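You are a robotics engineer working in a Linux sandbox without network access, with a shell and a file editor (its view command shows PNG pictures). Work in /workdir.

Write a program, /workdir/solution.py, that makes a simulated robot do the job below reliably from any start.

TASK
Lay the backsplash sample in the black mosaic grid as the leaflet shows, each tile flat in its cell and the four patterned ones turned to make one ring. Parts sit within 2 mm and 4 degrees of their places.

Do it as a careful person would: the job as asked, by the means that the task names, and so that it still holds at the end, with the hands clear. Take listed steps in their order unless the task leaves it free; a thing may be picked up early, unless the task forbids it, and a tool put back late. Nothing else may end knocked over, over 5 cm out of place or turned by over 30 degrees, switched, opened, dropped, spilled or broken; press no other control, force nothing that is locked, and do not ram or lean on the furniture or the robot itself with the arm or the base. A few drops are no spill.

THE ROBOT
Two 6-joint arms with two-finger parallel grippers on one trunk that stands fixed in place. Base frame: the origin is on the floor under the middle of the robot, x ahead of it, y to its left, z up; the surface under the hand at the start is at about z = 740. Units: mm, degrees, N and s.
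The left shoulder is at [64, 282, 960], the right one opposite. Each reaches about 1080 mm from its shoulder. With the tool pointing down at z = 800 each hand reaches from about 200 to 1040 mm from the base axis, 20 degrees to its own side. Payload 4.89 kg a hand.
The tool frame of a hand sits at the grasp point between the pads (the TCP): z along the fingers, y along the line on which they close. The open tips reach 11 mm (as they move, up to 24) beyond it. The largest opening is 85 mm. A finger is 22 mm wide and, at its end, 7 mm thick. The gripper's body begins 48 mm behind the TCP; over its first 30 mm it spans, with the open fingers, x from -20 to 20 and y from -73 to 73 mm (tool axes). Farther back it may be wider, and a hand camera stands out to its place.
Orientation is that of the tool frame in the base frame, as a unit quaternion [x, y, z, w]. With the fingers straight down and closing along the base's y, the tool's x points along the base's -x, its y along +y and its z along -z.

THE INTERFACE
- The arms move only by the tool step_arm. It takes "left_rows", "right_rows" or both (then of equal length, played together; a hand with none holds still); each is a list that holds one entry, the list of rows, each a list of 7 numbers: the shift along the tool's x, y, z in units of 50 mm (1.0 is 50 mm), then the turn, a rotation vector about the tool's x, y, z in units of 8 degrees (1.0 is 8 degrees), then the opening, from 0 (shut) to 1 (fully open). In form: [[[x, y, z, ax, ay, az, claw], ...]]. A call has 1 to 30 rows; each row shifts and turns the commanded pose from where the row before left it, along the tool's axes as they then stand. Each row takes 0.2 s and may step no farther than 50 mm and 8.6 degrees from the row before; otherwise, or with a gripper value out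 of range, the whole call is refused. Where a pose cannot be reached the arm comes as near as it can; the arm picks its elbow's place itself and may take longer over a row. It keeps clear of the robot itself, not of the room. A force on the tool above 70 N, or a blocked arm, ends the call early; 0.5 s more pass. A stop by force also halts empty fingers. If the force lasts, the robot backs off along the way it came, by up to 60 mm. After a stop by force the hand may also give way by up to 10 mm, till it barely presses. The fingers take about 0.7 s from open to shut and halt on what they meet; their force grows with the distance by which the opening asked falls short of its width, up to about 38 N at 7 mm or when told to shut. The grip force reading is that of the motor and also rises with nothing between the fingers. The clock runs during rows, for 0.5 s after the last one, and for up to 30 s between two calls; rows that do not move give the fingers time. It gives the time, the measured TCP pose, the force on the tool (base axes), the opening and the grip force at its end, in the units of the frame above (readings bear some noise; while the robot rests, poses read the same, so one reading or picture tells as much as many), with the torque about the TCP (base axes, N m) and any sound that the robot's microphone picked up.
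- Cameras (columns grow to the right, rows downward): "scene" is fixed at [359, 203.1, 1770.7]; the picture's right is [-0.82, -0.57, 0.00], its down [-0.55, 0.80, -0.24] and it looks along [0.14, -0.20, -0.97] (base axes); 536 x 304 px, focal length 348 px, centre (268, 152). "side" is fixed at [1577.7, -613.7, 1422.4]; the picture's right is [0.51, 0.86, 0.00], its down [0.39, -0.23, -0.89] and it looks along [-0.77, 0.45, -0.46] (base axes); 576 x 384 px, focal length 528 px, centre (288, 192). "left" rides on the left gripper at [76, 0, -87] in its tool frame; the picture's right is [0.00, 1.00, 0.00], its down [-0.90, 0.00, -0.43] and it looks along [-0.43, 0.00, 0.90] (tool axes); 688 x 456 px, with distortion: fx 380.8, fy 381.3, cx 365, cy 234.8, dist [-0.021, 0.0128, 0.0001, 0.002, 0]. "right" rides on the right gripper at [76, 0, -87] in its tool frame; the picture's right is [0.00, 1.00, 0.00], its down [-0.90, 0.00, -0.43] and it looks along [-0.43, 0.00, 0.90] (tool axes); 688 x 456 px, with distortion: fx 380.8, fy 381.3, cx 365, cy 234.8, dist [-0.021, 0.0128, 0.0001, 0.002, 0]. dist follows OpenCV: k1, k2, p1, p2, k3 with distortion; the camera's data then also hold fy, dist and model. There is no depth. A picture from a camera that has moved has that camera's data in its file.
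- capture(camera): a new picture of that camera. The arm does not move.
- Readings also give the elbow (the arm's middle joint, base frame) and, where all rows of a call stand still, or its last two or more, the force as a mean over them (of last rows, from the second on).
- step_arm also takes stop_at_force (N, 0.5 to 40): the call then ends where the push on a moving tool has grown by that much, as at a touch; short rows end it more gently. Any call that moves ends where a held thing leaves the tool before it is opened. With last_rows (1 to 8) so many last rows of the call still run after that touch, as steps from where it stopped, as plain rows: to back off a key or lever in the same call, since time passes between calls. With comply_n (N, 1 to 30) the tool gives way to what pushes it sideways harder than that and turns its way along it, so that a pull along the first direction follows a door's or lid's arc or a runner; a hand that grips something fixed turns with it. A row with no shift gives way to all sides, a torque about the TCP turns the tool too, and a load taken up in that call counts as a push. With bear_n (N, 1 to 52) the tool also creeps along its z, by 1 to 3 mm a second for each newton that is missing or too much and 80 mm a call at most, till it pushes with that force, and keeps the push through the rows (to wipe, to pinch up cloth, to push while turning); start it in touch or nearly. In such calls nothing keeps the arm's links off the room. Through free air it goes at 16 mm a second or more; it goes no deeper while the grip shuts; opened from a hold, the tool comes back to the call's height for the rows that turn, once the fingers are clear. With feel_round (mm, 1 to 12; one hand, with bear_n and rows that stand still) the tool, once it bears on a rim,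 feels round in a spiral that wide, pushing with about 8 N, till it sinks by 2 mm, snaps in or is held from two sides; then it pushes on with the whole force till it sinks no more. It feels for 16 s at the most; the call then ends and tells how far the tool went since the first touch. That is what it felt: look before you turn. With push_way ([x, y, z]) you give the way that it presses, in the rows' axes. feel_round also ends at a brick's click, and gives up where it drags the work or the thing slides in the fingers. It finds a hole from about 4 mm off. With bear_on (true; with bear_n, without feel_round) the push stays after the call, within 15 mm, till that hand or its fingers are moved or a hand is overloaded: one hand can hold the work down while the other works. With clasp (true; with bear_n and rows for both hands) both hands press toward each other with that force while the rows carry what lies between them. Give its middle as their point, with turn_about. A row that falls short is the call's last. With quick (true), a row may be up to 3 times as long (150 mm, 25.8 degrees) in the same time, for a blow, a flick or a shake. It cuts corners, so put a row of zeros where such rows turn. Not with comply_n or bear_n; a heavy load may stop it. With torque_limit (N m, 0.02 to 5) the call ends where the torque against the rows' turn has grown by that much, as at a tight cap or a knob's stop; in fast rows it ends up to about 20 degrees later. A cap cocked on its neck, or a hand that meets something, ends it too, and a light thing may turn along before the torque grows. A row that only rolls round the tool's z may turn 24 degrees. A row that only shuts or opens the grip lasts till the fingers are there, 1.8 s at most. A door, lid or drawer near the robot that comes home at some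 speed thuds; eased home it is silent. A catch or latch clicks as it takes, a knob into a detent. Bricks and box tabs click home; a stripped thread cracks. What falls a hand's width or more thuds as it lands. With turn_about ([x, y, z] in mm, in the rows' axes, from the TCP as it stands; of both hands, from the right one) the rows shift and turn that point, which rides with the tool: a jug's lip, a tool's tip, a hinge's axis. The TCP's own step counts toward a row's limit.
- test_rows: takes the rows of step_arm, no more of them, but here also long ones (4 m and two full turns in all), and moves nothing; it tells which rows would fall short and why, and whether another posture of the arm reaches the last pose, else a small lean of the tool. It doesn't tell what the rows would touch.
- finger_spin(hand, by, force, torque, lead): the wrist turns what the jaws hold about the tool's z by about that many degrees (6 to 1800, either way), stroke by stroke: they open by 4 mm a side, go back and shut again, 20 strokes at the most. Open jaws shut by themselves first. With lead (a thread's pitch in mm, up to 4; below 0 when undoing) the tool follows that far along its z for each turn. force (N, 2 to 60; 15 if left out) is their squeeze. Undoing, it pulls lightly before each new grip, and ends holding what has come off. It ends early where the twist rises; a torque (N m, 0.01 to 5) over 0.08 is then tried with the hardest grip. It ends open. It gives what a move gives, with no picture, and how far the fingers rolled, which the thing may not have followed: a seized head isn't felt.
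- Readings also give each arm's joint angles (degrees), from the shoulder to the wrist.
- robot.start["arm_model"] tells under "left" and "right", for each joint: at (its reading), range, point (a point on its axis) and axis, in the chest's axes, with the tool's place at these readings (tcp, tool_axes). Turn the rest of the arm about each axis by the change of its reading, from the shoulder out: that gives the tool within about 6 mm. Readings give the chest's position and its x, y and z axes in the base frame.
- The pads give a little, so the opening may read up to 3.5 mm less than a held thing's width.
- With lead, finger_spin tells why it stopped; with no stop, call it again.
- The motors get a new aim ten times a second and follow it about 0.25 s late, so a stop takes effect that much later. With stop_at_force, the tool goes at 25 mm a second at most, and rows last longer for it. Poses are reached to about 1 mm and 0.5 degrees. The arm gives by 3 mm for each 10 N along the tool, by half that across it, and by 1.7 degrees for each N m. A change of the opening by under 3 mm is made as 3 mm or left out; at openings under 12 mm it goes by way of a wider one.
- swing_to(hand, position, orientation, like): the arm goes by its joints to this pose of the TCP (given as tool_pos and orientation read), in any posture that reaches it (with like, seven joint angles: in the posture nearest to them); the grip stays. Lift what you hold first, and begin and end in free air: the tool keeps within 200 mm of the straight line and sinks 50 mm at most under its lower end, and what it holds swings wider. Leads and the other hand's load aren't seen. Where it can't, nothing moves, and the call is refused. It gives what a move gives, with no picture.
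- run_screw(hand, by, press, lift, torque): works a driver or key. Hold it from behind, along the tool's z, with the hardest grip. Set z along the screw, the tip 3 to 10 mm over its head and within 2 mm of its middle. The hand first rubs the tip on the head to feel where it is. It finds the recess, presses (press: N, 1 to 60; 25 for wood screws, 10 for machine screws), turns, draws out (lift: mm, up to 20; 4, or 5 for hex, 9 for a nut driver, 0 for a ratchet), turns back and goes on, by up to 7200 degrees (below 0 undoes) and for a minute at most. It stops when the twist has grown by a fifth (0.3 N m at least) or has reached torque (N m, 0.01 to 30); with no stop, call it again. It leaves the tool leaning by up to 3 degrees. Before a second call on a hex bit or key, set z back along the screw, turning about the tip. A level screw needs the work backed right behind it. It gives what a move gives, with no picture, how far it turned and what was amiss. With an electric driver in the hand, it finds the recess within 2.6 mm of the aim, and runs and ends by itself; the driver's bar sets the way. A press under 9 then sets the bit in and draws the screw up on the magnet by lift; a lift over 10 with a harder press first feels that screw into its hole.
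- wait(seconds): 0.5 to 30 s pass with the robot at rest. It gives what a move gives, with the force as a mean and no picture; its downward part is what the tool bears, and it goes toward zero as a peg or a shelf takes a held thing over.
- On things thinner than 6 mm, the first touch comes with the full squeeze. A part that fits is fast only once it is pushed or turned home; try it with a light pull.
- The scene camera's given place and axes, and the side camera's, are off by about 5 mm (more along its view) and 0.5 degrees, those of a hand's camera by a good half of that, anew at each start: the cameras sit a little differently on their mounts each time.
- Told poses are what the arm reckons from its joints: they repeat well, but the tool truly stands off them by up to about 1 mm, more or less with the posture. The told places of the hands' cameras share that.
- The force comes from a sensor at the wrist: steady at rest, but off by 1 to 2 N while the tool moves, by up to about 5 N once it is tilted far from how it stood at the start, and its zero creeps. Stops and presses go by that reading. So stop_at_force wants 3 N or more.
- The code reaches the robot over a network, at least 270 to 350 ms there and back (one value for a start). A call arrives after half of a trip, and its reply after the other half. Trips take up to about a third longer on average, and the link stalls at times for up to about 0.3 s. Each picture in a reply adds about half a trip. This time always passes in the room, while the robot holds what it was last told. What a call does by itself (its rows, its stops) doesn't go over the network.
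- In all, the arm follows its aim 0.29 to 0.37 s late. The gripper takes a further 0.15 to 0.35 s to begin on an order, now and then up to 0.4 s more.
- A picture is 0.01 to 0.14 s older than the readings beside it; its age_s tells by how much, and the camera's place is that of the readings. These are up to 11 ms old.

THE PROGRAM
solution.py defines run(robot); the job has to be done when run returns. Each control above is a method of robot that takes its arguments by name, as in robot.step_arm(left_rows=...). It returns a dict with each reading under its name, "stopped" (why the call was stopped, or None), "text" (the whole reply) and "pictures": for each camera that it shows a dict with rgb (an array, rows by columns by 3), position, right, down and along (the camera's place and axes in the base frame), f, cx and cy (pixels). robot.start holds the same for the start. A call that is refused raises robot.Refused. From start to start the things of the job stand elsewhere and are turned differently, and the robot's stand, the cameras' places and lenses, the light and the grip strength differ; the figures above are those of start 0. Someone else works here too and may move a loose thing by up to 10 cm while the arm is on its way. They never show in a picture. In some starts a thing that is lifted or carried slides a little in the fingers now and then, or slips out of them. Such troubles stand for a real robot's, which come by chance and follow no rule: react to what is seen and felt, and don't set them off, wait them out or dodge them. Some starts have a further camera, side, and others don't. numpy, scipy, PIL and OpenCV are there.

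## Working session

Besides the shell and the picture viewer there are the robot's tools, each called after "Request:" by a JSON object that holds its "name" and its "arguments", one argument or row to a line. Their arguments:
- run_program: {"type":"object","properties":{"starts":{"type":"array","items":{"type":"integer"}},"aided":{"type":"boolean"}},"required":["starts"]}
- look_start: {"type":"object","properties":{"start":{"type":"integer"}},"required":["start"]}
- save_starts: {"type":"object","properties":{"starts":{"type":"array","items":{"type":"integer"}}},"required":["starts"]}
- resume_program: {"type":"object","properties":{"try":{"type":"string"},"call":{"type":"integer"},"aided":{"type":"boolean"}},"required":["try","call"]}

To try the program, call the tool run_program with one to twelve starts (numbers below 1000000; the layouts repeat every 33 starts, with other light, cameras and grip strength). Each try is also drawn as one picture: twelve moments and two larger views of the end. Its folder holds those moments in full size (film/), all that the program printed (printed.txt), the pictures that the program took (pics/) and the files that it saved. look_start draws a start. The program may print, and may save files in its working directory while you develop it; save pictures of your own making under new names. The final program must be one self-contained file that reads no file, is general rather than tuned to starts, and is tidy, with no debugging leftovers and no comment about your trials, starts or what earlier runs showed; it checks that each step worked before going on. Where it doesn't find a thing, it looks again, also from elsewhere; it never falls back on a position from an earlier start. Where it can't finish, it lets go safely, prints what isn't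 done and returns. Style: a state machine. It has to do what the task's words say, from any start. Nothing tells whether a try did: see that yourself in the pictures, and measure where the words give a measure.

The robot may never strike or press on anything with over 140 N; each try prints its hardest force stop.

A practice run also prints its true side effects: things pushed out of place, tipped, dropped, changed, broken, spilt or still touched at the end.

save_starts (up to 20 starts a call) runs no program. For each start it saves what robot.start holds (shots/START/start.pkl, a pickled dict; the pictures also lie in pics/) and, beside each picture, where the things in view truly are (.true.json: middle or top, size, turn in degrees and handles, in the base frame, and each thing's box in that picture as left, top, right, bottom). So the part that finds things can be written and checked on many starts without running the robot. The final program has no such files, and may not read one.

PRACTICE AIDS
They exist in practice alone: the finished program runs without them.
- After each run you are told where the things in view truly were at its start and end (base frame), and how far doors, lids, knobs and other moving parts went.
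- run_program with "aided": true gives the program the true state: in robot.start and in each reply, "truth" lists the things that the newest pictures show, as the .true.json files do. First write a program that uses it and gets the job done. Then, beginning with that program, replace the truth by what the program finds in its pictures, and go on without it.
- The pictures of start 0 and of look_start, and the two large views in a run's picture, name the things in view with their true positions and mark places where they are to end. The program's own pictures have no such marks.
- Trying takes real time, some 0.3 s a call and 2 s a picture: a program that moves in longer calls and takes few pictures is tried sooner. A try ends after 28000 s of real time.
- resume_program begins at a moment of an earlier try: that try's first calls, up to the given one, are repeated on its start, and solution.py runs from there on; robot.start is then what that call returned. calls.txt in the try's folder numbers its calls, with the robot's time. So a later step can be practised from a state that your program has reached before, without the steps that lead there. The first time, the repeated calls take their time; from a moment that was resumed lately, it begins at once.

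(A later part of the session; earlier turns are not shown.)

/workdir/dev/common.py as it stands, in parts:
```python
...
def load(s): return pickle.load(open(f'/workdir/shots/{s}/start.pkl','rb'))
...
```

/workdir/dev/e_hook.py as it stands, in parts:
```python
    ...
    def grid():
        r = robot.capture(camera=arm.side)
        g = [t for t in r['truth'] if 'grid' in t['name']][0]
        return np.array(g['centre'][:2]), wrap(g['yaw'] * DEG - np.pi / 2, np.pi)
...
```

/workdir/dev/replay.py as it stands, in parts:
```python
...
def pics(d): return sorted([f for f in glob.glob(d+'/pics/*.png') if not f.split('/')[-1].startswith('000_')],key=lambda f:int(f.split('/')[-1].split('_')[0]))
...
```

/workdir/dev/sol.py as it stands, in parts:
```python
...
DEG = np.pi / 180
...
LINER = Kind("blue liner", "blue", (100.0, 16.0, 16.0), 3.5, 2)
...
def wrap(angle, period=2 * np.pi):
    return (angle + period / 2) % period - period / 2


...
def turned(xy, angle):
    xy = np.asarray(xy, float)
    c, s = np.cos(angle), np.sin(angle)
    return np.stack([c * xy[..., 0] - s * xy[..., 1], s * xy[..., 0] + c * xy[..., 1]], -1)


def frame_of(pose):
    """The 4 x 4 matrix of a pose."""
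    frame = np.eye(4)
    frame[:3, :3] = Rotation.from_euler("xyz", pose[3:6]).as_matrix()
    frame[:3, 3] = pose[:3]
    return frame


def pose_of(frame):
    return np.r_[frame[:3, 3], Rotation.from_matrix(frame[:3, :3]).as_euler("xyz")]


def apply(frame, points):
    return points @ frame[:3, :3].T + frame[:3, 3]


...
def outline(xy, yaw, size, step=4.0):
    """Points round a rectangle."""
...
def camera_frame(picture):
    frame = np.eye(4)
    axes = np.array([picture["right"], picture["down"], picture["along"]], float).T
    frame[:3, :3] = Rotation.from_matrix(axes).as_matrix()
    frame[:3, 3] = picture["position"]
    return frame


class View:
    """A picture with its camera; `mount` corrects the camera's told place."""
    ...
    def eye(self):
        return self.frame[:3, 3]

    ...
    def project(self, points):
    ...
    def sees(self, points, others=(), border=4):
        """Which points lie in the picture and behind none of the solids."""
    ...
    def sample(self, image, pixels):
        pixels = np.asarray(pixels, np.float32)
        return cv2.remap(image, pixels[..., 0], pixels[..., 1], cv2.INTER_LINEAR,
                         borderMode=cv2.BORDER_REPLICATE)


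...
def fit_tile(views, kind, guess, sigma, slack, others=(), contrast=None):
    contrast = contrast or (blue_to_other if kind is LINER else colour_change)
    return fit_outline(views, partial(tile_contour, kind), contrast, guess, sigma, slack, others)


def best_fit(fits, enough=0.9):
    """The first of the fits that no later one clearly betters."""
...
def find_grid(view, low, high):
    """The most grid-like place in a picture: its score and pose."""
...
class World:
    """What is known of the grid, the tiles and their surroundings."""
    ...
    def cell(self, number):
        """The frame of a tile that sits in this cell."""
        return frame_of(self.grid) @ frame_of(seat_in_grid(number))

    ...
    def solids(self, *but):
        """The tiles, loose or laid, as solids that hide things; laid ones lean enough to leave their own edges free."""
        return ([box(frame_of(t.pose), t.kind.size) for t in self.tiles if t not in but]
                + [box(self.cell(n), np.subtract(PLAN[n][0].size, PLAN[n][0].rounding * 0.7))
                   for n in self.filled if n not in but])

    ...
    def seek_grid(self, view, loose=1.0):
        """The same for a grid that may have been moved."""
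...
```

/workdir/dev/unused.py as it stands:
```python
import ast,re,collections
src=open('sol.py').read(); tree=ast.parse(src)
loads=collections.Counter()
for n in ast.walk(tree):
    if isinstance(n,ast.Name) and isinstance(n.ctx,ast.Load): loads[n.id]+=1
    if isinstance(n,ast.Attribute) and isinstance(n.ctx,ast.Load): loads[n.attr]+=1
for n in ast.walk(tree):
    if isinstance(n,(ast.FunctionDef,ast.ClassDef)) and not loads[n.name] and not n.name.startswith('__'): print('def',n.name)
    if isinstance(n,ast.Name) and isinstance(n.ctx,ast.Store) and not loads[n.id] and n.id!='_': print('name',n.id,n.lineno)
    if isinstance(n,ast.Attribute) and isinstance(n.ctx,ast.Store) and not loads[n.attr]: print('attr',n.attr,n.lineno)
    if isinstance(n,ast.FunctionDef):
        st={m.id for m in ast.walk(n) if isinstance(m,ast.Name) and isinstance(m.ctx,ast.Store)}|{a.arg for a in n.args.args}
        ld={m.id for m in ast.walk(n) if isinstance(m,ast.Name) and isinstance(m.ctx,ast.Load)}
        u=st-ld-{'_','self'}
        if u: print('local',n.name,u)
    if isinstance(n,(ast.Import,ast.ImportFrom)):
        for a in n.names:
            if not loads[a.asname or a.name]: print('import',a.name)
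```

```bash
cd /workdir/dev; cat parts/10_base.py; cat build.sh
```

```text
"""Lays the backsplash sample in the mosaic grid, in the leaflet's order.

Lengths are in mm and angles in radians. A pose of a tile or of the grid is
[x, y, z, roll, pitch, yaw] of its middle in the base frame.
"""
import itertools
from dataclasses import dataclass
from functools import partial

import cv2
import numpy as np
from scipy import ndimage
from scipy.optimize import linear_sum_assignment
from scipy.spatial import ConvexHull
from scipy.spatial.transform import Rotation

DEG = np.pi / 180
UP = np.array([0.0, 0.0, 1.0])

# ---------------------------------------------------------------- the things

TABLE_Z = 740.0
GRID_SIZE = np.array([236.0, 276.0, 20.0])
GRID_Z = TABLE_Z + GRID_SIZE[2] / 2
GRID_FLOOR = 5.0        # heights over the grid's middle
GRID_RIDGE = 9.0
GRID_PLATE = 2.0
RIB_FOOT = 1.55         # half widths of a rib
RIB_CREST = 0.4


@dataclass(frozen=True)
class Kind:
    name: str
    colour: str
    size: tuple
    rounding: float
    turns: int          # in how many ways it looks the same from above


PATTERNED = Kind("patterned", "white", (48.0, 48.0, 10.0), 1.5, 1)
WHITE = Kind("long white", "white", (100.0, 48.0, 10.0), 1.5, 2)
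GREEN = Kind("green", "green", (48.0, 48.0, 10.0), 1.5, 4)
LINER = Kind("blue liner", "blue", (100.0, 16.0, 16.0), 3.5, 2)
KINDS = (PATTERNED, WHITE, GREEN, LINER)
DOT_RADIUS, ARC_RADIUS, ARC_WIDTH = 13.7, 34.8, 16.4    # the pattern, from its yellow corner

# The leaflet's steps: kind, x, y and yaw in the grid. A patterned tile has its
# yellow corner at its own (-x, -y), so these yaws turn the arcs into one ring.
PLAN = (
    [(PATTERNED, 26 * sx, 26 * sy, q * 90 * DEG)
     for q, (sx, sy) in enumerate([(1, 1), (-1, 1), (-1, -1), (1, -1)])]
    + [(WHITE, 0, 78 * s, 0.0) for s in (1, -1)]
    + [(WHITE, 78 * s, 0, 90 * DEG) for s in (1, -1)]
    + [(GREEN, 78 * sx, 78 * sy, 0.0) for sx in (1, -1) for sy in (1, -1)]
    + [(LINER, 52 * sx, 114 * sy, 0.0) for sx in (1, -1) for sy in (1, -1)]
)

RIBS = (
    [((104 * s, -124), (104 * s, 124)) for s in (1, -1)]
    + [((52 * s, -104), (52 * s, 104)) for s in (1, -1)]
    + [((0, 104 * s), (0, 124 * s)) for s in (1, -1)]
    + [((-104, y * s), (104, y * s)) for y in (52, 104, 124) for s in (1, -1)]
    + [((0, -52), (0, 52)), ((-52, 0), (52, 0))]
)

# ------------------------------------------------------------------ geometry


def unit(v):
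    v = np.asarray(v, float)
    return v / np.maximum(np.linalg.norm(v, axis=-1, keepdims=True), 1e-12)


def wrap(angle, period=2 * np.pi):
    return (angle + period / 2) % period - period / 2


def heading(angle):
    return np.stack([np.cos(angle), np.sin(angle)], -1)


def turned(xy, angle):
    xy = np.asarray(xy, float)
    c, s = np.cos(angle), np.sin(angle)
    return np.stack([c * xy[..., 0] - s * xy[..., 1], s * xy[..., 0] + c * xy[..., 1]], -1)


def frame_of(pose):
    """The 4 x 4 matrix of a pose."""
    frame = np.eye(4)
    frame[:3, :3] = Rotation.from_euler("xyz", pose[3:6]).as_matrix()
    frame[:3, 3] = pose[:3]
    return frame


def pose_of(frame):
    return np.r_[frame[:3, 3], Rotation.from_matrix(frame[:3, :3]).as_euler("xyz")]


def apply(frame, points):
    return points @ frame[:3, :3].T + frame[:3, 3]


def box(frame, size, centre=(0, 0, 0)):
    """A solid that can hide things from a camera."""
    return frame @ frame_of([*centre, 0, 0, 0]), np.asarray(size, float) / 2


def outline(xy, yaw, size, step=4.0):
    """Points round a rectangle."""
    a, b = size[0] / 2, size[1] / 2
    corners = np.array([(a, b), (-a, b), (-a, -b), (a, -b), (a, b)])
    points = [np.linspace(p, q, int(np.linalg.norm(q - p) / step) + 2)
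              for p, q in zip(corners, corners[1:])]
    return np.asarray(xy[:2]) + turned(np.vstack(points), yaw)


def patch(xs, ys, step=2.0):
    """Points that cover a rectangle between these bounds."""
    axes = [np.linspace(a, b, int(abs(b - a) / step) + 2) for a, b in (xs, ys)]
    return np.stack(np.meshgrid(*axes), -1).reshape(-1, 2)


def gap_to(points, pose, size):
    """How far the points lie outside a rectangle (negative inside)."""
    over = np.abs(turned(points - pose[:2], -pose[5])) - np.asarray(size[:2]) / 2
    return np.linalg.norm(np.maximum(over, 0), axis=-1) + np.minimum(over.max(-1), 0)


def rib_distance(xy):
    """How far points of the grid lie from the nearest rib's middle line."""
    return np.min([gap_to(xy - np.add(start, end) / 2, np.zeros(6), np.abs(np.subtract(end, start)))
                   for start, end in RIBS], 0)


def seat_in_grid(cell):
    """The pose, in the grid's frame, of a tile that sits in a cell."""
    kind, x, y, yaw = PLAN[cell]
    return np.array([x, y, GRID_FLOOR + kind.size[2] / 2, 0, 0, yaw])


def misfit(kind, frame, seat):
    """How far a tile's corners are from those of its seat, whichever way round it may lie there."""
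    x, y, _, _, _, yaw = pose_of(np.linalg.inv(seat) @ frame)
    corners = np.array([(1, 1), (1, -1), (-1, 1), (-1, -1)]) * kind.size[:2] / 2
    return np.abs(turned(corners, wrap(yaw, 2 * np.pi / kind.turns)) - corners + (x, y)).max()


def tip_length(width):
    """How far the finger tips reach beyond the TCP at an opening."""
    return np.interp(width, [0, 17, 34, 48, 60, 73, 85], [23.7, 23.8, 22.9, 21.2, 18.7, 15.3, 10.7])


def gripper_boxes(tool, width):
    tip, half = tip_length(width), width / 2
    boxes = []
    for s in (1, -1):
        boxes += [box(tool, (25, 9.5, 42), (0, s * (half + 3.7), tip - 20)),
                  box(tool, (19, 11, 30), (0, s * (half + 10), tip - 32)),
                  box(tool, (32, 30, 30), (0, s * (half + 18), tip - 55)),
                  box(tool, (40, 70, 30), (0, s * (half + 40), -54))]
    return boxes


def robust_solve(residuals, start, mean, sigma, scale, rounds=4):
    """Least squares that disregards outliers, with a prior on every unknown."""
    x = np.array(start, float)
    steps = np.minimum(sigma, 1.0) * 1e-3
    for _ in range(rounds):
        r = residuals(x)
        slopes = np.stack([(residuals(x + d) - r) / s for d, s in zip(np.diag(steps), steps)], 1)
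        weight = 1 / (1 + (r / scale) ** 2) ** 2 / max(scale, 1.0) ** 2
        normal = slopes.T @ (slopes * weight[:, None]) + np.diag(1 / sigma ** 2)
        x -= np.linalg.solve(normal, slopes.T @ (weight * r) + (x - mean) / sigma ** 2)
    return x, np.sqrt(np.diag(np.linalg.inv(normal)))


#!/bin/bash
cd /workdir/dev; cat parts/[0-9]*.py > sol.py
```

```bash
cd /workdir/dev; ./build.sh; grep -n '#\|"""' sol.py | sed -n '1,400p' | grep -i "start\b\|starts\|trial\|run \|runs\|earlier\|debug\|TODO\|truth\|aided" | cut -c1-170; grep -n "open(\|pickle\|import \|truth" sol.py; awk 'length>120' sol.py | wc -l; wc -l sol.py; python3 unused.py
```

```text
1731:        """Shifts of the grid that bring more of the empty cells within reach, with the earlier cells counting more."""
6:import itertools
7:from dataclasses import dataclass
8:from functools import partial
10:import cv2
11:import numpy as np
12:from scipy import ndimage
13:from scipy.optimize import linear_sum_assignment
14:from scipy.spatial import ConvexHull
15:from scipy.spatial.transform import Rotation
936:    def in_open(self, view, xy):
948:            needed = max(np.interp(self.in_open(view, edge), [0.3, 0.85, 1], [0.85, 0.6, 0.35]), 0.7 * (score < 0.68))
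985:            if chart.at(shades["bench"], face).mean() > 0.6 and self.in_open(view, face) > 0.9:
1004:            if near_bench.mean() > 0.5 and self.in_open(view, pose[None, :2]) and all(
0
2357 sol.py
```

```bash
cd /workdir/dev; ./build.sh; cp sol.py ../solution.py; cp sol.py final_a.py; python3 -c "import ast;ast.parse(open('/workdir/solution.py').read())"; tail -4 ../solution.py
```

```text
def run(robot):
    Job(robot).run()
```

Request:
{"name": "run_program", "arguments": {
  "starts": [260,261,262,263,264,265,266,267,268,269]
}}

```text
start 260: the program ran to its end; ended at 1011 s after 575 calls; force stops 0; side effects: none; picture: runs/028_start260/film.png
truly, at the start (base frame, mm): mosaic grid middle [820.0, -29.0, 750.0], turned -87.0 degrees; patterned tile middle [628.0, 47.0, 745.0], turned -155.0 degrees; long white tile middle [849.0, 160.0, 745.0], turned 2.0 degrees; green tile middle [745.0, 148.0, 745.0], turned -141.0 degrees; blue liner tile middle [706.0, 302.0, 748.0], turned 14.0 degrees; patterned tile middle [763.0, -198.0, 745.0], turned -96.0 degrees; long white tile middle [859.0, -199.0, 745.0], turned -5.0 degrees; green tile middle [679.0, -405.0, 745.0], turned -31.0 degrees; blue liner tile middle [704.0, -332.0, 748.0], turned -2.0 degrees; patterned tile middle [653.0, 168.0, 745.0], turned -20.0 degrees; long white tile middle [861.0, 232.0, 745.0], turned 3.0 degrees; green tile middle [626.0, -85.0, 745.0], turned -4.0 degrees; blue liner tile middle [878.0, 301.0, 748.0], turned -1.0 degrees; patterned tile middle [757.0, -275.0, 745.0], turned 97.0 degrees; long white tile middle [921.0, -341.0, 745.0], turned 81.0 degrees; green tile middle [680.0, -266.0, 745.0], turned 81.0 degrees
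truly, at the end (base frame, mm): mosaic grid middle [814.0, -27.0, 750.0], turned -86.0 degrees; patterned tile middle [789.0, -54.0, 760.0], turned -176.0 degrees; long white tile middle [808.0, 50.0, 760.0], turned 4.0 degrees; green tile middle [730.0, 45.0, 760.0], turned -176.0 degrees; blue liner tile middle [705.0, -86.0, 763.0], turned 94.0 degrees; patterned tile middle [841.0, -52.0, 760.0], turned -86.0 degrees; long white tile middle [737.0, -33.0, 760.0], turned -86.0 degrees; green tile middle [897.0, -100.0, 760.0], turned 4.0 degrees; blue liner tile middle [697.0, 16.0, 763.0], turned -86.0 degrees; patterned tile middle [837.0, 1.0, 760.0], turned 4.0 degrees; long white tile middle [819.0, -104.0, 760.0], turned 4.0 degrees; green tile middle [886.0, 57.0, 760.0], turned 4.0 degrees; blue liner tile middle [923.0, 34.0, 763.0], turned 94.0 degrees; patterned tile middle [786.0, -3.0, 760.0], turned 94.0 degrees; long white tile middle [891.0, -22.0, 760.0], turned 94.0 degrees; green tile middle [741.0, -109.0, 760.0], turned 94.0 degrees
carry: the patterned tile left the hand
drag_tile: the fingers meet nothing within 10.0 mm of the expected height
Done: all tiles are laid.

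start 261: the program ran to its end; ended at 843 s after 497 calls; force stops 0; side effects: none; picture: runs/028_start261/film.png
truly, at the start (base frame, mm): mosaic grid middle [698.0, -36.0, 750.0], turned -45.0 degrees; patterned tile middle [554.0, 57.0, 745.0], turned -46.0 degrees; long white tile middle [636.0, 139.0, 745.0], turned 45.0 degrees; green tile middle [492.0, 4.0, 745.0], turned -49.0 degrees; blue liner tile middle [441.0, 178.0, 748.0], turned -134.0 degrees; patterned tile middle [877.0, -110.0, 745.0], turned -173.0 degrees; long white tile middle [955.0, -41.0, 745.0], turned 28.0 degrees; green tile middle [778.0, -221.0, 745.0], turned -23.0 degrees; blue liner tile middle [933.0, -315.0, 748.0], turned -17.0 degrees; patterned tile middle [790.0, 192.0, 745.0], turned 96.0 degrees; long white tile middle [594.0, 228.0, 745.0], turned 41.0 degrees; green tile middle [452.0, 81.0, 745.0], turned -46.0 degrees; blue liner tile middle [500.0, 136.0, 748.0], turned 163.0 degrees; patterned tile middle [825.0, -278.0, 745.0], turned -129.0 degrees; long white tile middle [962.0, -173.0, 745.0], turned 40.0 degrees; green tile middle [881.0, -384.0, 745.0], turned -58.0 degrees
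truly, at the end (base frame, mm): mosaic grid middle [698.0, -36.0, 750.0], turned -45.0 degrees; patterned tile middle [735.0, -35.0, 760.0], turned -45.0 degrees; long white tile middle [753.0, -91.0, 760.0], turned 45.0 degrees; green tile middle [697.0, -146.0, 760.0], turned -46.0 degrees; blue liner tile middle [742.0, 83.0, 763.0], turned -45.0 degrees; patterned tile middle [662.0, -35.0, 760.0], turned 135.0 degrees; long white tile middle [753.0, 19.0, 760.0], turned -45.0 degrees; green tile middle [588.0, -35.0, 760.0], turned -45.0 degrees; blue liner tile middle [655.0, -153.0, 763.0], turned -45.0 degrees; patterned tile middle [698.0, 1.0, 760.0], turned 44.0 degrees; long white tile middle [643.0, 20.0, 760.0], turned 45.0 degrees; green tile middle [698.0, 75.0, 760.0], turned -45.0 degrees; blue liner tile middle [581.0, -79.0, 763.0], turned 135.0 degrees; patterned tile middle [698.0, -72.0, 760.0], turned -135.0 degrees; long white tile middle [643.0, -90.0, 760.0], turned -45.0 degrees; green tile middle [808.0, -36.0, 760.0], turned -45.0 degrees
Done: all tiles are laid.

start 262: the program ran to its end; ended at 1015 s after 553 calls; force stops 0; side effects: none; picture: runs/028_start262/film.png
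truly, at the start (base frame, mm): mosaic grid middle [860.0, -28.0, 750.0], turned -90.0 degrees; patterned tile middle [811.0, 138.0, 745.0], turned -104.0 degrees; long white tile middle [962.0, 154.0, 745.0], turned -4.0 degrees; green tile middle [704.0, 147.0, 745.0], turned -144.0 degrees; blue liner tile middle [761.0, 315.0, 748.0], turned -16.0 degrees; patterned tile middle [703.0, -195.0, 745.0], turned -86.0 degrees; long white tile middle [899.0, -200.0, 745.0], turned -7.0 degrees; green tile middle [839.0, -388.0, 745.0], turned -10.0 degrees; blue liner tile middle [702.0, -372.0, 748.0], turned -122.0 degrees; patterned tile middle [842.0, 229.0, 745.0], turned 4.0 degrees; long white tile middle [947.0, 231.0, 745.0], turned -8.0 degrees; green tile middle [700.0, 238.0, 745.0], turned -11.0 degrees; blue liner tile middle [937.0, 304.0, 748.0], turned -1.0 degrees; patterned tile middle [785.0, -238.0, 745.0], turned 153.0 degrees; long white tile middle [920.0, -387.0, 745.0], turned -90.0 degrees; green tile middle [694.0, -285.0, 745.0], turned -91.0 degrees
truly, at the end (base frame, mm): mosaic grid middle [855.0, -26.0, 750.0], turned -90.0 degrees; patterned tile middle [828.0, -52.0, 760.0], turned 180.0 degrees; long white tile middle [932.0, -26.0, 760.0], turned -90.0 degrees; green tile middle [933.0, 52.0, 760.0], turned 180.0 degrees; blue liner tile middle [740.0, 26.0, 763.0], turned -90.0 degrees; patterned tile middle [880.0, -52.0, 760.0], turned -90.0 degrees; long white tile middle [855.0, 52.0, 760.0], turned 0.0 degrees; green tile middle [775.0, -103.0, 760.0], turned 0.0 degrees; blue liner tile middle [967.0, -78.0, 763.0], turned -91.0 degrees; patterned tile middle [880.0, 0.0, 760.0], turned 0.0 degrees; long white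 tile middle [853.0, -104.0, 760.0], turned -1.0 degrees; green tile middle [777.0, 52.0, 760.0], turned 0.0 degrees; blue liner tile middle [740.0, -77.0, 763.0], turned -91.0 degrees; patterned tile middle [828.0, 0.0, 760.0], turned 90.0 degrees; long white tile middle [776.0, -25.0, 760.0], turned -91.0 degrees; green tile middle [931.0, -105.0, 760.0], turned -90.0 degrees
pick: the fingers stay 6.8 mm short of their grasp
Done: all tiles are laid.

start 263: the program ran to its end; ended at 1273 s after 721 calls; force stops 0; side effects: none; picture: runs/028_start263/film.png
truly, at the start (base frame, mm): mosaic grid middle [890.0, -43.0, 750.0], turned -90.0 degrees; patterned tile middle [703.0, 0.0, 745.0], turned 155.0 degrees; long white tile middle [923.0, 124.0, 745.0], turned -3.0 degrees; green tile middle [750.0, 145.0, 745.0], turned -80.0 degrees; blue liner tile middle [728.0, 297.0, 748.0], turned -1.0 degrees; patterned tile middle [859.0, -219.0, 745.0], turned -62.0 degrees; long white tile middle [995.0, -209.0, 745.0], turned 5.0 degrees; green tile middle [704.0, -172.0, 745.0], turned 1.0 degrees; blue liner tile middle [714.0, -387.0, 748.0], turned 172.0 degrees; patterned tile middle [852.0, 229.0, 745.0], turned 5.0 degrees; long white tile middle [949.0, 221.0, 745.0], turned -16.0 degrees; green tile middle [755.0, 213.0, 745.0], turned -93.0 degrees; blue liner tile middle [864.0, 293.0, 748.0], turned -11.0 degrees; patterned tile middle [883.0, -352.0, 745.0], turned 158.0 degrees; long white tile middle [970.0, -314.0, 745.0], turned -92.0 degrees; green tile middle [771.0, -236.0, 745.0], turned -93.0 degrees
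truly, at the end (base frame, mm): mosaic grid middle [885.0, -42.0, 750.0], turned -90.0 degrees; patterned tile middle [859.0, -67.0, 760.0], turned 180.0 degrees; long white tile middle [885.0, 36.0, 760.0], turned 0.0 degrees; green tile middle [806.0, -119.0, 760.0], turned -90.0 degrees; blue liner tile middle [771.0, -93.0, 763.0], turned -91.0 degrees; patterned tile middle [911.0, -68.0, 760.0], turned -90.0 degrees; long white tile middle [884.0, -119.0, 760.0], turned 0.0 degrees; green tile middle [807.0, 37.0, 760.0], turned 0.0 degrees; blue liner tile middle [998.0, 11.0, 763.0], turned 90.0 degrees; patterned tile middle [911.0, -16.0, 760.0], turned 0.0 degrees; long white tile middle [807.0, -41.0, 760.0], turned -90.0 degrees; green tile middle [963.0, 37.0, 760.0], turned -90.0 degrees; blue liner tile middle [770.0, 11.0, 763.0], turned -90.0 degrees; patterned tile middle [859.0, -16.0, 760.0], turned 90.0 degrees; long white tile middle [963.0, -42.0, 760.0], turned -90.0 degrees; green tile middle [962.0, -120.0, 760.0], turned -90.0 degrees
pick: the patterned tile left the hand
carry: the long white tile left the hand
Done: all tiles are laid.

start 264: the program ran to its end; ended at 853 s after 469 calls; force stops 0; side effects: none; picture: runs/028_start264/film.png
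truly, at the start (base frame, mm): mosaic grid middle [594.0, 42.0, 750.0], turned 0.0 degrees; patterned tile middle [370.0, -16.0, 745.0], turned -4.0 degrees; long white tile middle [405.0, 104.0, 745.0], turned 67.0 degrees; green tile middle [391.0, -95.0, 745.0], turned -83.0 degrees; blue liner tile middle [246.0, -37.0, 748.0], turned 52.0 degrees; patterned tile middle [762.0, -18.0, 745.0], turned 53.0 degrees; long white tile middle [754.0, 98.0, 745.0], turned 90.0 degrees; green tile middle [941.0, -30.0, 745.0], turned 108.0 degrees; blue liner tile middle [871.0, -126.0, 748.0], turned 165.0 degrees; patterned tile middle [241.0, 152.0, 745.0], turned 165.0 degrees; long white tile middle [323.0, 98.0, 745.0], turned 90.0 degrees; green tile middle [323.0, -86.0, 745.0], turned 0.0 degrees; blue liner tile middle [386.0, 215.0, 748.0], turned 1.0 degrees; patterned tile middle [860.0, -37.0, 745.0], turned 163.0 degrees; long white tile middle [860.0, 100.0, 745.0], turned 97.0 degrees; green tile middle [941.0, 154.0, 745.0], turned 88.0 degrees
truly, at the end (base frame, mm): mosaic grid middle [594.0, 42.0, 750.0], turned 0.0 degrees; patterned tile middle [620.0, 69.0, 760.0], turned 0.0 degrees; long white tile middle [594.0, -35.0, 760.0], turned 0.0 degrees; green tile middle [671.0, -36.0, 760.0], turned -91.0 degrees; blue liner tile middle [543.0, 156.0, 763.0], turned 0.0 degrees; patterned tile middle [568.0, 69.0, 760.0], turned 90.0 degrees; long white tile middle [672.0, 42.0, 760.0], turned 90.0 degrees; green tile middle [517.0, 121.0, 760.0], turned 90.0 degrees; blue liner tile middle [645.0, -71.0, 763.0], turned 180.0 degrees; patterned tile middle [568.0, 17.0, 760.0], turned 180.0 degrees; long white tile middle [516.0, 43.0,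 760.0], turned 90.0 degrees; green tile middle [673.0, 120.0, 760.0], turned 0.0 degrees; blue liner tile middle [541.0, -71.0, 763.0], turned 0.0 degrees; patterned tile middle [620.0, 16.0, 760.0], turned -91.0 degrees; long white tile middle [594.0, 121.0, 760.0], turned 180.0 degrees; green tile middle [516.0, -35.0, 760.0], turned 89.0 degrees
drag_tile: the fingers meet nothing within -9.1 mm of the expected height
Done: all tiles are laid.

start 265: the program ran to its end; ended at 1022 s after 589 calls; force stops 0; side effects: none; picture: runs/028_start265/film.png
truly, at the start (base frame, mm): mosaic grid middle [827.0, -29.0, 750.0], turned -86.0 degrees; patterned tile middle [672.0, 156.0, 745.0], turned 78.0 degrees; long white tile middle [631.0, -44.0, 745.0], turned 77.0 degrees; green tile middle [788.0, 303.0, 745.0], turned -117.0 degrees; blue liner tile middle [662.0, 311.0, 748.0], turned -20.0 degrees; patterned tile middle [748.0, -212.0, 745.0], turned -94.0 degrees; long white tile middle [848.0, -204.0, 745.0], turned 0.0 degrees; green tile middle [671.0, -199.0, 745.0], turned -95.0 degrees; blue liner tile middle [719.0, -374.0, 748.0], turned -14.0 degrees; patterned tile middle [763.0, 181.0, 745.0], turned 4.0 degrees; long white tile middle [921.0, 246.0, 745.0], turned 12.0 degrees; green tile middle [673.0, 237.0, 745.0], turned -102.0 degrees; blue liner tile middle [899.0, 151.0, 748.0], turned 154.0 degrees; patterned tile middle [857.0, -313.0, 745.0], turned 57.0 degrees; long white tile middle [957.0, -231.0, 745.0], turned -83.0 degrees; green tile middle [741.0, -309.0, 745.0], turned -75.0 degrees
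truly, at the end (base frame, mm): mosaic grid middle [821.0, -29.0, 750.0], turned -86.0 degrees; patterned tile middle [793.0, -5.0, 760.0], turned 94.0 degrees; long white tile middle [815.0, 49.0, 760.0], turned 4.0 degrees; green tile middle [738.0, 43.0, 760.0], turned -86.0 degrees; blue liner tile middle [711.0, -88.0, 763.0], turned -86.0 degrees; patterned tile middle [848.0, -54.0, 760.0], turned -86.0 degrees; long white tile middle [743.0, -34.0, 760.0], turned -86.0 degrees; green tile middle [893.0, 54.0, 760.0], turned -86.0 degrees; blue liner tile middle [938.0, -74.0, 763.0], turned -86.0 degrees; patterned tile middle [845.0, -1.0, 760.0], turned 4.0 degrees; long white tile middle [826.0, -107.0, 760.0], turned 4.0 degrees; green tile middle [748.0, -112.0, 760.0], turned -86.0 degrees; blue liner tile middle [931.0, 31.0, 763.0], turned 94.0 degrees; patterned tile middle [797.0, -57.0, 760.0], turned -176.0 degrees; long white tile middle [898.0, -24.0, 760.0], turned -86.0 degrees; green tile middle [904.0, -102.0, 760.0], turned -86.0 degrees
pick: the fingers get no hold on the patterned tile
carry: the long white tile left the hand
pick: the green tile left the hand
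Done: all tiles are laid.

start 266: the program ran to its end; ended at 887 s after 511 calls; force stops 0; side effects: none; picture: runs/028_start266/film.png
truly, at the start (base frame, mm): mosaic grid middle [730.0, -4.0, 750.0], turned -47.0 degrees; patterned tile middle [542.0, 59.0, 745.0], turned -33.0 degrees; long white tile middle [620.0, 136.0, 745.0], turned 44.0 degrees; green tile middle [458.0, 25.0, 745.0], turned -45.0 degrees; blue liner tile middle [496.0, 198.0, 748.0], turned 36.0 degrees; patterned tile middle [849.0, -234.0, 745.0], turned 50.0 degrees; long white tile middle [877.0, -123.0, 745.0], turned -167.0 degrees; green tile middle [742.0, -262.0, 745.0], turned -103.0 degrees; blue liner tile middle [914.0, -280.0, 748.0], turned -137.0 degrees; patterned tile middle [490.0, 109.0, 745.0], turned 42.0 degrees; long white tile middle [580.0, 195.0, 745.0], turned 45.0 degrees; green tile middle [656.0, 261.0, 745.0], turned -35.0 degrees; blue liner tile middle [732.0, 321.0, 748.0], turned 37.0 degrees; patterned tile middle [648.0, -191.0, 745.0], turned -55.0 degrees; long white tile middle [1041.0, -247.0, 745.0], turned 111.0 degrees; green tile middle [809.0, -317.0, 745.0], turned -9.0 degrees
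truly, at the end (base frame, mm): mosaic grid middle [730.0, -4.0, 750.0], turned -47.0 degrees; patterned tile middle [766.0, -6.0, 760.0], turned -48.0 degrees; long white tile middle [783.0, -61.0, 760.0], turned 43.0 degrees; green tile middle [620.0, 0.0, 760.0], turned -47.0 degrees; blue liner tile middle [779.0, 110.0, 763.0], turned -47.0 degrees; patterned tile middle [693.0, -3.0, 760.0], turned 133.0 degrees; long white tile middle [673.0, -57.0, 760.0], turned 133.0 degrees; green tile middle [840.0, -9.0, 760.0], turned -137.0 degrees; blue liner tile middle [611.0, -43.0, 763.0], turned -47.0 degrees; patterned tile middle [731.0, 33.0, 760.0], turned 43.0 degrees; long white tile middle [677.0, 53.0, 760.0], turned 43.0 degrees; green tile middle [734.0, 106.0, 760.0], turned -48.0 degrees; blue liner tile middle [681.0, -121.0, 763.0], turned -47.0 degrees; patterned tile middle [728.0, -41.0, 760.0], turned -137.0 degrees; long white tile middle [787.0, 49.0, 760.0], turned 133.0 degrees; green tile middle [725.0, -114.0, 760.0], turned -47.0 degrees
carry: the patterned tile left the hand
pick: the fingers get no hold on the green tile
Done: all tiles are laid.

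start 267: the program ran to its end; ended at 934 s after 508 calls; force stops 0; side effects: none; picture: runs/028_start267/film.png
truly, at the start (base frame, mm): mosaic grid middle [791.0, -27.0, 750.0], turned 94.0 degrees; patterned tile middle [794.0, 156.0, 745.0], turned -81.0 degrees; long white tile middle [894.0, 153.0, 745.0], turned -11.0 degrees; green tile middle [717.0, 152.0, 745.0], turned -89.0 degrees; blue liner tile middle [747.0, 308.0, 748.0], turned -1.0 degrees; patterned tile middle [858.0, -396.0, 745.0], turned 111.0 degrees; long white tile middle [901.0, -208.0, 745.0], turned -1.0 degrees; green tile middle [757.0, -325.0, 745.0], turned -27.0 degrees; blue liner tile middle [866.0, -335.0, 748.0], turned -176.0 degrees; patterned tile middle [786.0, 226.0, 745.0], turned 6.0 degrees; long white tile middle [885.0, 233.0, 745.0], turned 2.0 degrees; green tile middle [708.0, 236.0, 745.0], turned -2.0 degrees; blue liner tile middle [946.0, 303.0, 748.0], turned 4.0 degrees; patterned tile middle [677.0, -281.0, 745.0], turned 14.0 degrees; long white tile middle [989.0, -303.0, 745.0], turned 13.0 degrees; green tile middle [760.0, -399.0, 745.0], turned -93.0 degrees
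truly, at the end (base frame, mm): mosaic grid middle [791.0, -22.0, 750.0], turned 94.0 degrees; patterned tile middle [767.0, -49.0, 760.0], turned -176.0 degrees; long white tile middle [714.0, -27.0, 760.0], turned -86.0 degrees; green tile middle [863.0, 62.0, 760.0], turned -86.0 degrees; blue liner tile middle [675.0, 23.0, 763.0], turned -86.0 degrees; patterned tile middle [764.0, 2.0, 760.0], turned 94.0 degrees; long white tile middle [797.0, -99.0, 760.0], turned 4.0 degrees; green tile middle [708.0, 51.0, 760.0], turned 4.0 degrees; blue liner tile middle [910.0, -65.0, 763.0], turned 94.0 degrees; patterned tile middle [815.0, 6.0, 760.0], turned 4.0 degrees; long white tile middle [786.0, 56.0, 760.0], turned 4.0 degrees; green tile middle [719.0, -105.0, 760.0], turned 4.0 degrees; blue liner tile middle [900.0, 39.0, 763.0], turned -86.0 degrees; patterned tile middle [820.0, -46.0, 760.0], turned -86.0 degrees; long white tile middle [869.0, -16.0, 760.0], turned 94.0 degrees; green tile middle [875.0, -94.0, 760.0], turned -86.0 degrees
Done: all tiles are laid.

start 268: the program ran to its end; ended at 905 s after 509 calls; force stops 0; side effects: none; picture: runs/028_start268/film.png
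truly, at the start (base frame, mm): mosaic grid middle [825.0, -27.0, 750.0], turned -95.0 degrees; patterned tile middle [721.0, 149.0, 745.0], turned -82.0 degrees; long white tile middle [848.0, 148.0, 745.0], turned 0.0 degrees; green tile middle [625.0, 132.0, 745.0], turned 14.0 degrees; blue liner tile middle [765.0, 300.0, 748.0], turned -27.0 degrees; patterned tile middle [626.0, -49.0, 745.0], turned -83.0 degrees; long white tile middle [822.0, -236.0, 745.0], turned -26.0 degrees; green tile middle [632.0, -175.0, 745.0], turned -174.0 degrees; blue liner tile middle [730.0, -405.0, 748.0], turned 165.0 degrees; patterned tile middle [724.0, 221.0, 745.0], turned 0.0 degrees; long white tile middle [860.0, 221.0, 745.0], turned 180.0 degrees; green tile middle [638.0, 223.0, 745.0], turned -81.0 degrees; blue liner tile middle [960.0, 286.0, 748.0], turned 7.0 degrees; patterned tile middle [717.0, -235.0, 745.0], turned -132.0 degrees; long white tile middle [830.0, -395.0, 745.0], turned 100.0 degrees; green tile middle [704.0, -312.0, 745.0], turned -4.0 degrees
truly, at the end (base frame, mm): mosaic grid middle [821.0, -27.0, 750.0], turned -95.0 degrees; patterned tile middle [849.0, -4.0, 760.0], turned -5.0 degrees; long white tile middle [814.0, -104.0, 760.0], turned -6.0 degrees; green tile middle [906.0, 44.0, 760.0], turned -5.0 degrees; blue liner tile middle [704.0, -69.0, 763.0], turned -95.0 degrees; patterned tile middle [845.0, -56.0, 760.0], turned -95.0 degrees; long white tile middle [743.0, -20.0, 760.0], turned -95.0 degrees; green tile middle [751.0, 58.0, 760.0], turned 175.0 degrees; blue liner tile middle [930.0, -89.0, 763.0], turned 84.0 degrees; patterned tile middle [798.0, 2.0, 760.0], turned 85.0 degrees; long white tile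 middle [828.0, 51.0, 760.0], turned 174.0 degrees; green tile middle [736.0, -98.0, 760.0], turned -96.0 degrees; blue liner tile middle [940.0, 13.0, 763.0], turned -95.0 degrees; patterned tile middle [793.0, -50.0, 760.0], turned 174.0 degrees; long white tile middle [899.0, -35.0, 760.0], turned 84.0 degrees; green tile middle [891.0, -112.0, 760.0], turned -5.0 degrees
Done: all tiles are laid.

start 269: the program ran to its end; ended at 1001 s after 591 calls; force stops 0; side effects: none; picture: runs/028_start269/film.png
truly, at the start (base frame, mm): mosaic grid middle [746.0, -19.0, 750.0], turned -44.0 degrees; patterned tile middle [564.0, 59.0, 745.0], turned -55.0 degrees; long white tile middle [660.0, 149.0, 745.0], turned 45.0 degrees; green tile middle [511.0, -3.0, 745.0], turned -51.0 degrees; blue liner tile middle [435.0, 133.0, 748.0], turned 47.0 degrees; patterned tile middle [833.0, -178.0, 745.0], turned -49.0 degrees; long white tile middle [931.0, -78.0, 745.0], turned 42.0 degrees; green tile middle [769.0, -243.0, 745.0], turned -41.0 degrees; blue liner tile middle [860.0, -399.0, 748.0], turned 127.0 degrees; patterned tile middle [518.0, 117.0, 745.0], turned 41.0 degrees; long white tile middle [618.0, 216.0, 745.0], turned 56.0 degrees; green tile middle [451.0, 47.0, 745.0], turned -48.0 degrees; blue liner tile middle [561.0, 258.0, 748.0], turned 42.0 degrees; patterned tile middle [878.0, -238.0, 745.0], turned 111.0 degrees; long white tile middle [971.0, -137.0, 745.0], turned 46.0 degrees; green tile middle [809.0, -299.0, 745.0], turned -38.0 degrees
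truly, at the end (base frame, mm): mosaic grid middle [746.0, -19.0, 750.0], turned -44.0 degrees; patterned tile middle [746.0, -56.0, 760.0], turned -134.0 degrees; long white tile middle [689.0, 35.0, 760.0], turned 46.0 degrees; green tile middle [856.0, -16.0, 760.0], turned -44.0 degrees; blue liner tile middle [704.0, -138.0, 763.0], turned 136.0 degrees; patterned tile middle [783.0, -18.0, 760.0], turned -44.0 degrees; long white tile middle [799.0, 38.0, 760.0], turned -44.0 degrees; green tile middle [743.0, 92.0, 760.0], turned -44.0 degrees; blue liner tile middle [629.0, -64.0, 763.0], turned 136.0 degrees; patterned tile middle [744.0, 18.0, 760.0], turned 46.0 degrees; long white tile middle [802.0, -73.0, 760.0], turned 46.0 degrees; green tile middle [749.0, -129.0, 760.0], turned -44.0 degrees; blue liner tile middle [788.0, 99.0, 763.0], turned -43.0 degrees; patterned tile middle [709.0, -20.0, 760.0], turned 137.0 degrees; long white tile middle [691.0, -75.0, 760.0], turned -44.0 degrees; green tile middle [636.0, -22.0, 760.0], turned -44.0 degrees
lay: the patterned tile stays 2.7 mm short of its place
lay: the blue liner tile stays 2.8 mm short of its place
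Done: all tiles are laid.
```

View /workdir/runs/028_start263/film.png

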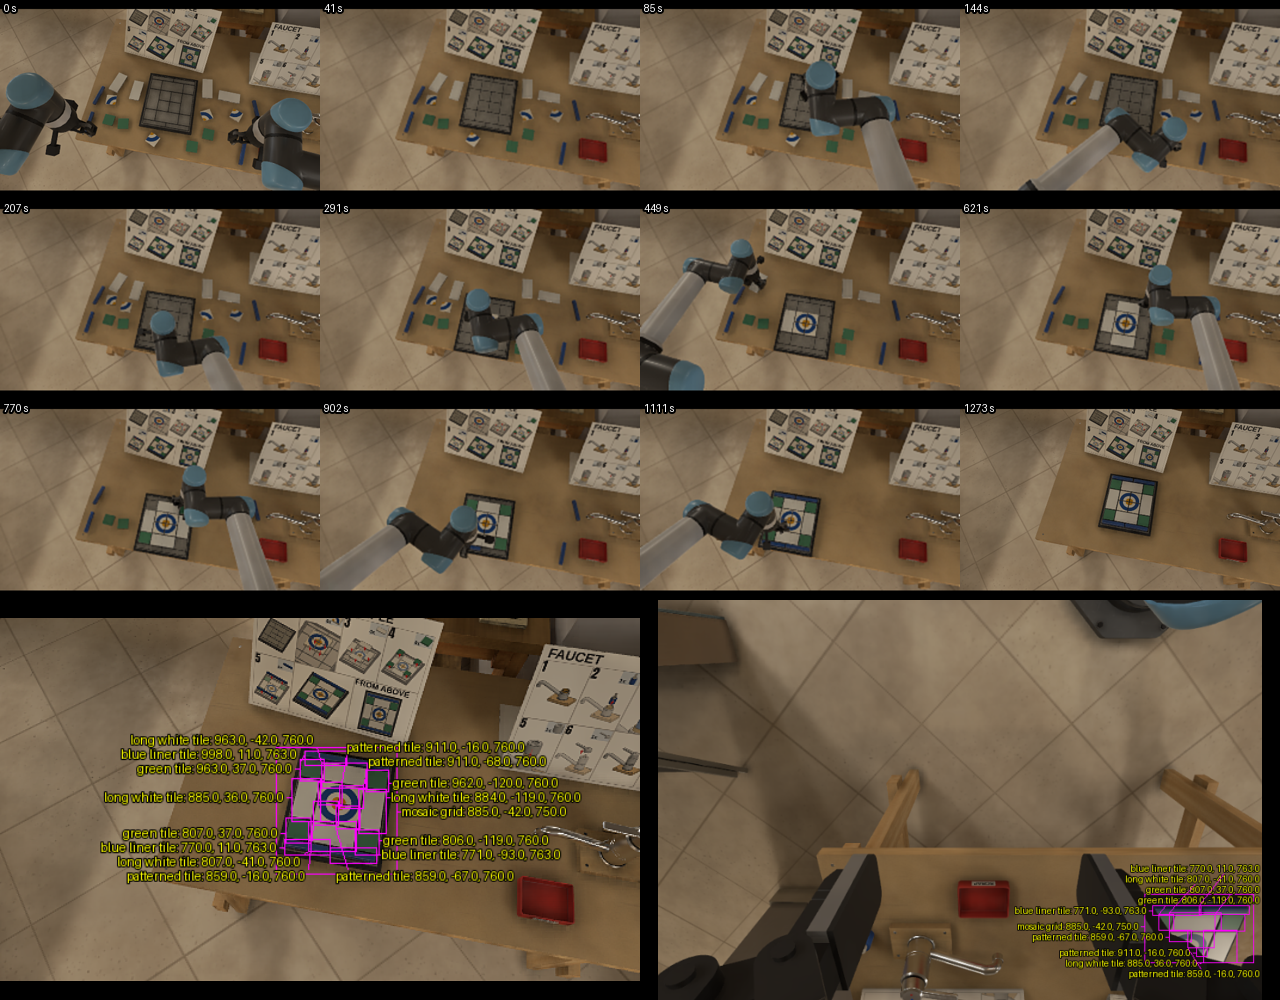

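```bash
cd /workdir/dev; cat endpics.py; ls ../runs/028_start263 ; ls ../runs/028_start263/pics | tail -4; cat ../runs/028_start263/pics/$(ls ../runs/028_start263/pics | grep json | tail -1); tail -5 ../runs/028_start263/calls.txt | cut -c1-200; sed -n 1,60p parts/20_view.py
```

```text
# endpics.py run : the grid from above, redrawn from the scene camera's last film frame / last inspect picture
import sys,glob,re,pickle,cv2,numpy as np
from sol import *
from replay import pics
ims=[]
for d in sorted(glob.glob(f'../runs/{sys.argv[1]}_*')):
    L=open(d+'/log.txt').read().split('\n'); k=max(i for i,l in enumerate(L) if ' INSPECT' in l and any(' pic ' in m for m in L[i+1:i+3]))
    call=int(next(l for l in L[k:] if ' pic ' in l).split()[0][1:]); g=eval(re.search(r'\[.*?\]',next(l for l in L[k:] if l.startswith('   grid ['))) [0])
    st,calls=pickle.load(open(d+'/calls.pkl','rb')); fs=iter(pics(d))
    for n,(name,a,r) in enumerate(calls,1):
        for c,p in r['pictures'].items():
            f=next(fs)
            if n==call: v=View({**p,'rgb':cv2.imread(f)})
    xy=np.stack(np.meshgrid(np.arange(-125,125,1.),np.arange(145,-145,-1.)),-1)
    P=np.dstack([g[:2]+turned(xy,g[5]*DEG),np.full(xy.shape[:2],767.)])
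    im=v.sample(v.rgb,v.project(P)); im=(im*200/np.percentile(im,97)).clip(0,255).astype(np.uint8)
    cv2.putText(im,d.split('start')[1],(105,12),0,.45,(0,255,255),1); ims.append(im)
while len(ims)%5: ims.append(ims[0]*0)
cv2.imwrite('o.png',np.vstack([np.hstack(ims[i:i+5]) for i in range(0,len(ims),5)]))
calls.txt
film
film.png
pics
printed.txt
solution.py
775_left.json
775_left.png
778_left.json
778_left.png
{"position": [894.8, -101.4, 1076.2], "right": [-0.7226, -0.6443, -0.2508], "down": [-0.6622, 0.7492, -0.0166], "along": [0.1985, 0.154, -0.9679], "f": 380.8, "cx": 365.0, "cy": 234.8, "fy": 381.3, "dist": [-0.021, 0.0128, 0.0001, 0.002, 0], "model": "radial", "age_s": 0.082}717 1265.0 s test_rows
718 1266.5 s step_arm
719 1266.9 s capture
720 1267.6 s test_rows
721 1272.8 s step_arm
# -------------------------------------------------------------------- seeing

GLINT = 0.07    # the share of a tile's rounded edge that only mirrors its surroundings


def camera_frame(picture):
    frame = np.eye(4)
    axes = np.array([picture["right"], picture["down"], picture["along"]], float).T
    frame[:3, :3] = Rotation.from_matrix(axes).as_matrix()
    frame[:3, 3] = picture["position"]
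    return frame


class View:
    """A picture with its camera; `mount` corrects the camera's told place."""

    def __init__(self, picture, mount=np.zeros(6), tool=None, width=85.0, bench=None):
        self.rgb = np.asarray(picture["rgb"], np.float32)
        self.grey = self.rgb.mean(2)
        self.focal = np.array([picture["f"], picture.get("fy", picture["f"])], float)
        self.centre = np.array([picture["cx"], picture["cy"]], float) - 0.5
        self.dist = np.array(picture.get("dist", np.zeros(5)), float)
        self.told = camera_frame(picture)
        self.tool, self.bench = tool, bench
        self.blockers = [] if tool is None else gripper_boxes(tool, width)
        self.remount(mount)

    def remount(self, mount):
        self.frame = self.told @ frame_of(mount)

    @property
    def eye(self):
        return self.frame[:3, 3]

    def depth(self, points):
        return (points - self.eye) @ self.frame[:3, 2]

    def project(self, points):
        local = (points - self.eye) @ self.frame[:3, :3]
        z = np.maximum(local[..., 2], 1e-3)
        x, y = np.clip(local[..., 0] / z, -3, 3), np.clip(local[..., 1] / z, -3, 3)
        k1, k2, p1, p2, k3 = self.dist
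        r = x * x + y * y
        radial = 1 + r * (k1 + r * (k2 + r * k3))
        bent = np.stack([x * radial + 2 * p1 * x * y + p2 * (r + 2 * x * x),
                         y * radial + 2 * p2 * x * y + p1 * (r + 2 * y * y)], -1)
        return bent * self.focal + self.centre

    def rays(self, pixels):
        """Directions through the pixels, each one mm deep."""
        matrix = np.array([[self.focal[0], 0, self.centre[0]], [0, self.focal[1], self.centre[1]], [0, 0, 1]])
        flat = cv2.undistortPoints(np.asarray(pixels, float).reshape(-1, 1, 2), matrix, self.dist)[:, 0]
        return np.c_[flat, np.ones(len(flat))] @ self.frame[:3, :3].T

    def sees(self, points, others=(), border=4):
        """Which points lie in the picture and behind none of the solids."""
        pixels = self.project(points)
        limit = np.array(self.grey.shape[::-1]) - 1 - border
        seen = (pixels >= border).all(-1) & (pixels <= limit).all(-1) & (self.depth(points) > 20)
        for frame, half in itertools.chain(self.blockers, others):
```

```bash
cd /workdir/dev; cat > endcheck.py <<'E'
# endcheck.py run : measures the four liners in each try's last pictures and redraws the grid from above (-> o.png)
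import sys,glob,json,cv2,numpy as np
from sol import *
from replay import pics
ims=[]
for d in sorted(glob.glob(f'../runs/{sys.argv[1]}_*')):
    w=None; got={}; xy=np.stack(np.meshgrid(np.arange(-125,125,1.),np.arange(145,-145,-1.)),-1)
    im=np.zeros(xy.shape[:2]+(3,)); todo=np.ones(xy.shape[:2],bool)
    for f in pics(d)[::-1][:7]:
        p=json.load(open(f[:-3]+'json')); lens=np.eye(4); lens[:3,3]=76,0,-87; lens[:3,:3]=Rotation.from_matrix(np.array([[0,1,0],[-.9,0,-.43],[-.43,0,.9]]).T).as_matrix()
        v=View({**p,'rgb':cv2.imread(f)[...,::-1]},tool=camera_frame(p)@np.linalg.inv(lens),width=72)
        if w is None:
            best=None
            for x in range(560,920,45):
                pass
            c=v.eye[:2]+v.frame[:2,2]*(v.eye[2]-750)/-v.frame[2,2]
            s,g=find_grid(v,c-330,c+330); w=World(g); w.filled=set(range(16))
        if not w.seek_grid(v,3.0): continue
        for n in range(12,16):
            seat=w.cell(n)
            if n in got or v.sees(apply(seat,np.insert(outline((0,0),0,LINER.size),2,8,1))).mean()<.97: continue
            fit=best_fit(fit_tile([v],LINER,seat@frame_of([x,y,0,0,0,0]),[2,2,.5,.005,.005,2*DEG],2.0,w.solids(n),partial(colour_ends,LINER)) for x,y in sorted(itertools.product((0,3.5,-3.5),repeat=2),key=np.linalg.norm))
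            o=pose_of(np.linalg.inv(seat)@fit.frame)
            if fit.share>.55: got[n]=(round(float(np.hypot(*o[:2])),1),round(float(wrap(o[5],np.pi)/DEG),1))
        P=np.dstack([w.grid[:2]+turned(xy,w.grid[5]),np.full(xy.shape[:2],767.)]); ok=v.sees(P.reshape(-1,3)).reshape(todo.shape)
        one=v.sample(v.rgb,v.project(P)); one=one*200/np.percentile(one[ok],97); im[ok&todo]=one[ok&todo]; todo&=~ok
        if len(got)==4 and not todo.any(): break
    print(d.split('start')[1],'liners (mm, deg):',[got.get(n) for n in range(12,16)])
    im=np.ascontiguousarray(im.clip(0,255).astype(np.uint8)[...,::-1]); cv2.putText(im,d.split('start')[1],(105,12),0,.45,(0,255,255),1); ims.append(im)
while len(ims)%5: ims.append(ims[0]*0)
cv2.imwrite('o.png',np.vstack([np.hstack(ims[i:i+5]) for i in range(0,len(ims),5)]))
E
time python3 endcheck.py 028
```

```text
260 liners (mm, deg): [(0.9, -0.0), (1.4, 0.2), (0.7, 0.1), (1.6, -0.0)]
261 liners (mm, deg): [(0.5, 0.4), (1.0, -0.1), (1.0, 0.3), (1.2, 0.2)]
262 liners (mm, deg): [(0.9, 0.2), (0.5, 0.4), (0.7, -0.4), (1.0, 0.1)]
263 liners (mm, deg): [None, (1.5, -0.2), (0.7, -0.1), (1.1, 0.0)]
264 liners (mm, deg): [(1.0, 0.1), (0.9, -0.4), (1.3, 0.1), (0.8, 0.2)]
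265 liners (mm, deg): [(1.5, 0.2), (1.0, 0.5), (0.4, 0.0), (1.4, -0.0)]
266 liners (mm, deg): [(0.9, 0.5), (0.7, -0.0), (1.4, 0.0), (1.6, -0.3)]
267 liners (mm, deg): [(2.4, 0.3), (1.6, -0.2), (1.1, -0.3), (0.8, -0.0)]
268 liners (mm, deg): [(0.8, 0.0), (1.0, 0.1), (1.0, -0.3), (0.6, -0.3)]
269 liners (mm, deg): [(1.9, -0.1), (1.3, 0.3), (0.6, -0.6), (1.0, -0.4)]
real	0m26.724s
user	0m26.698s
sys	0m0.144s
```

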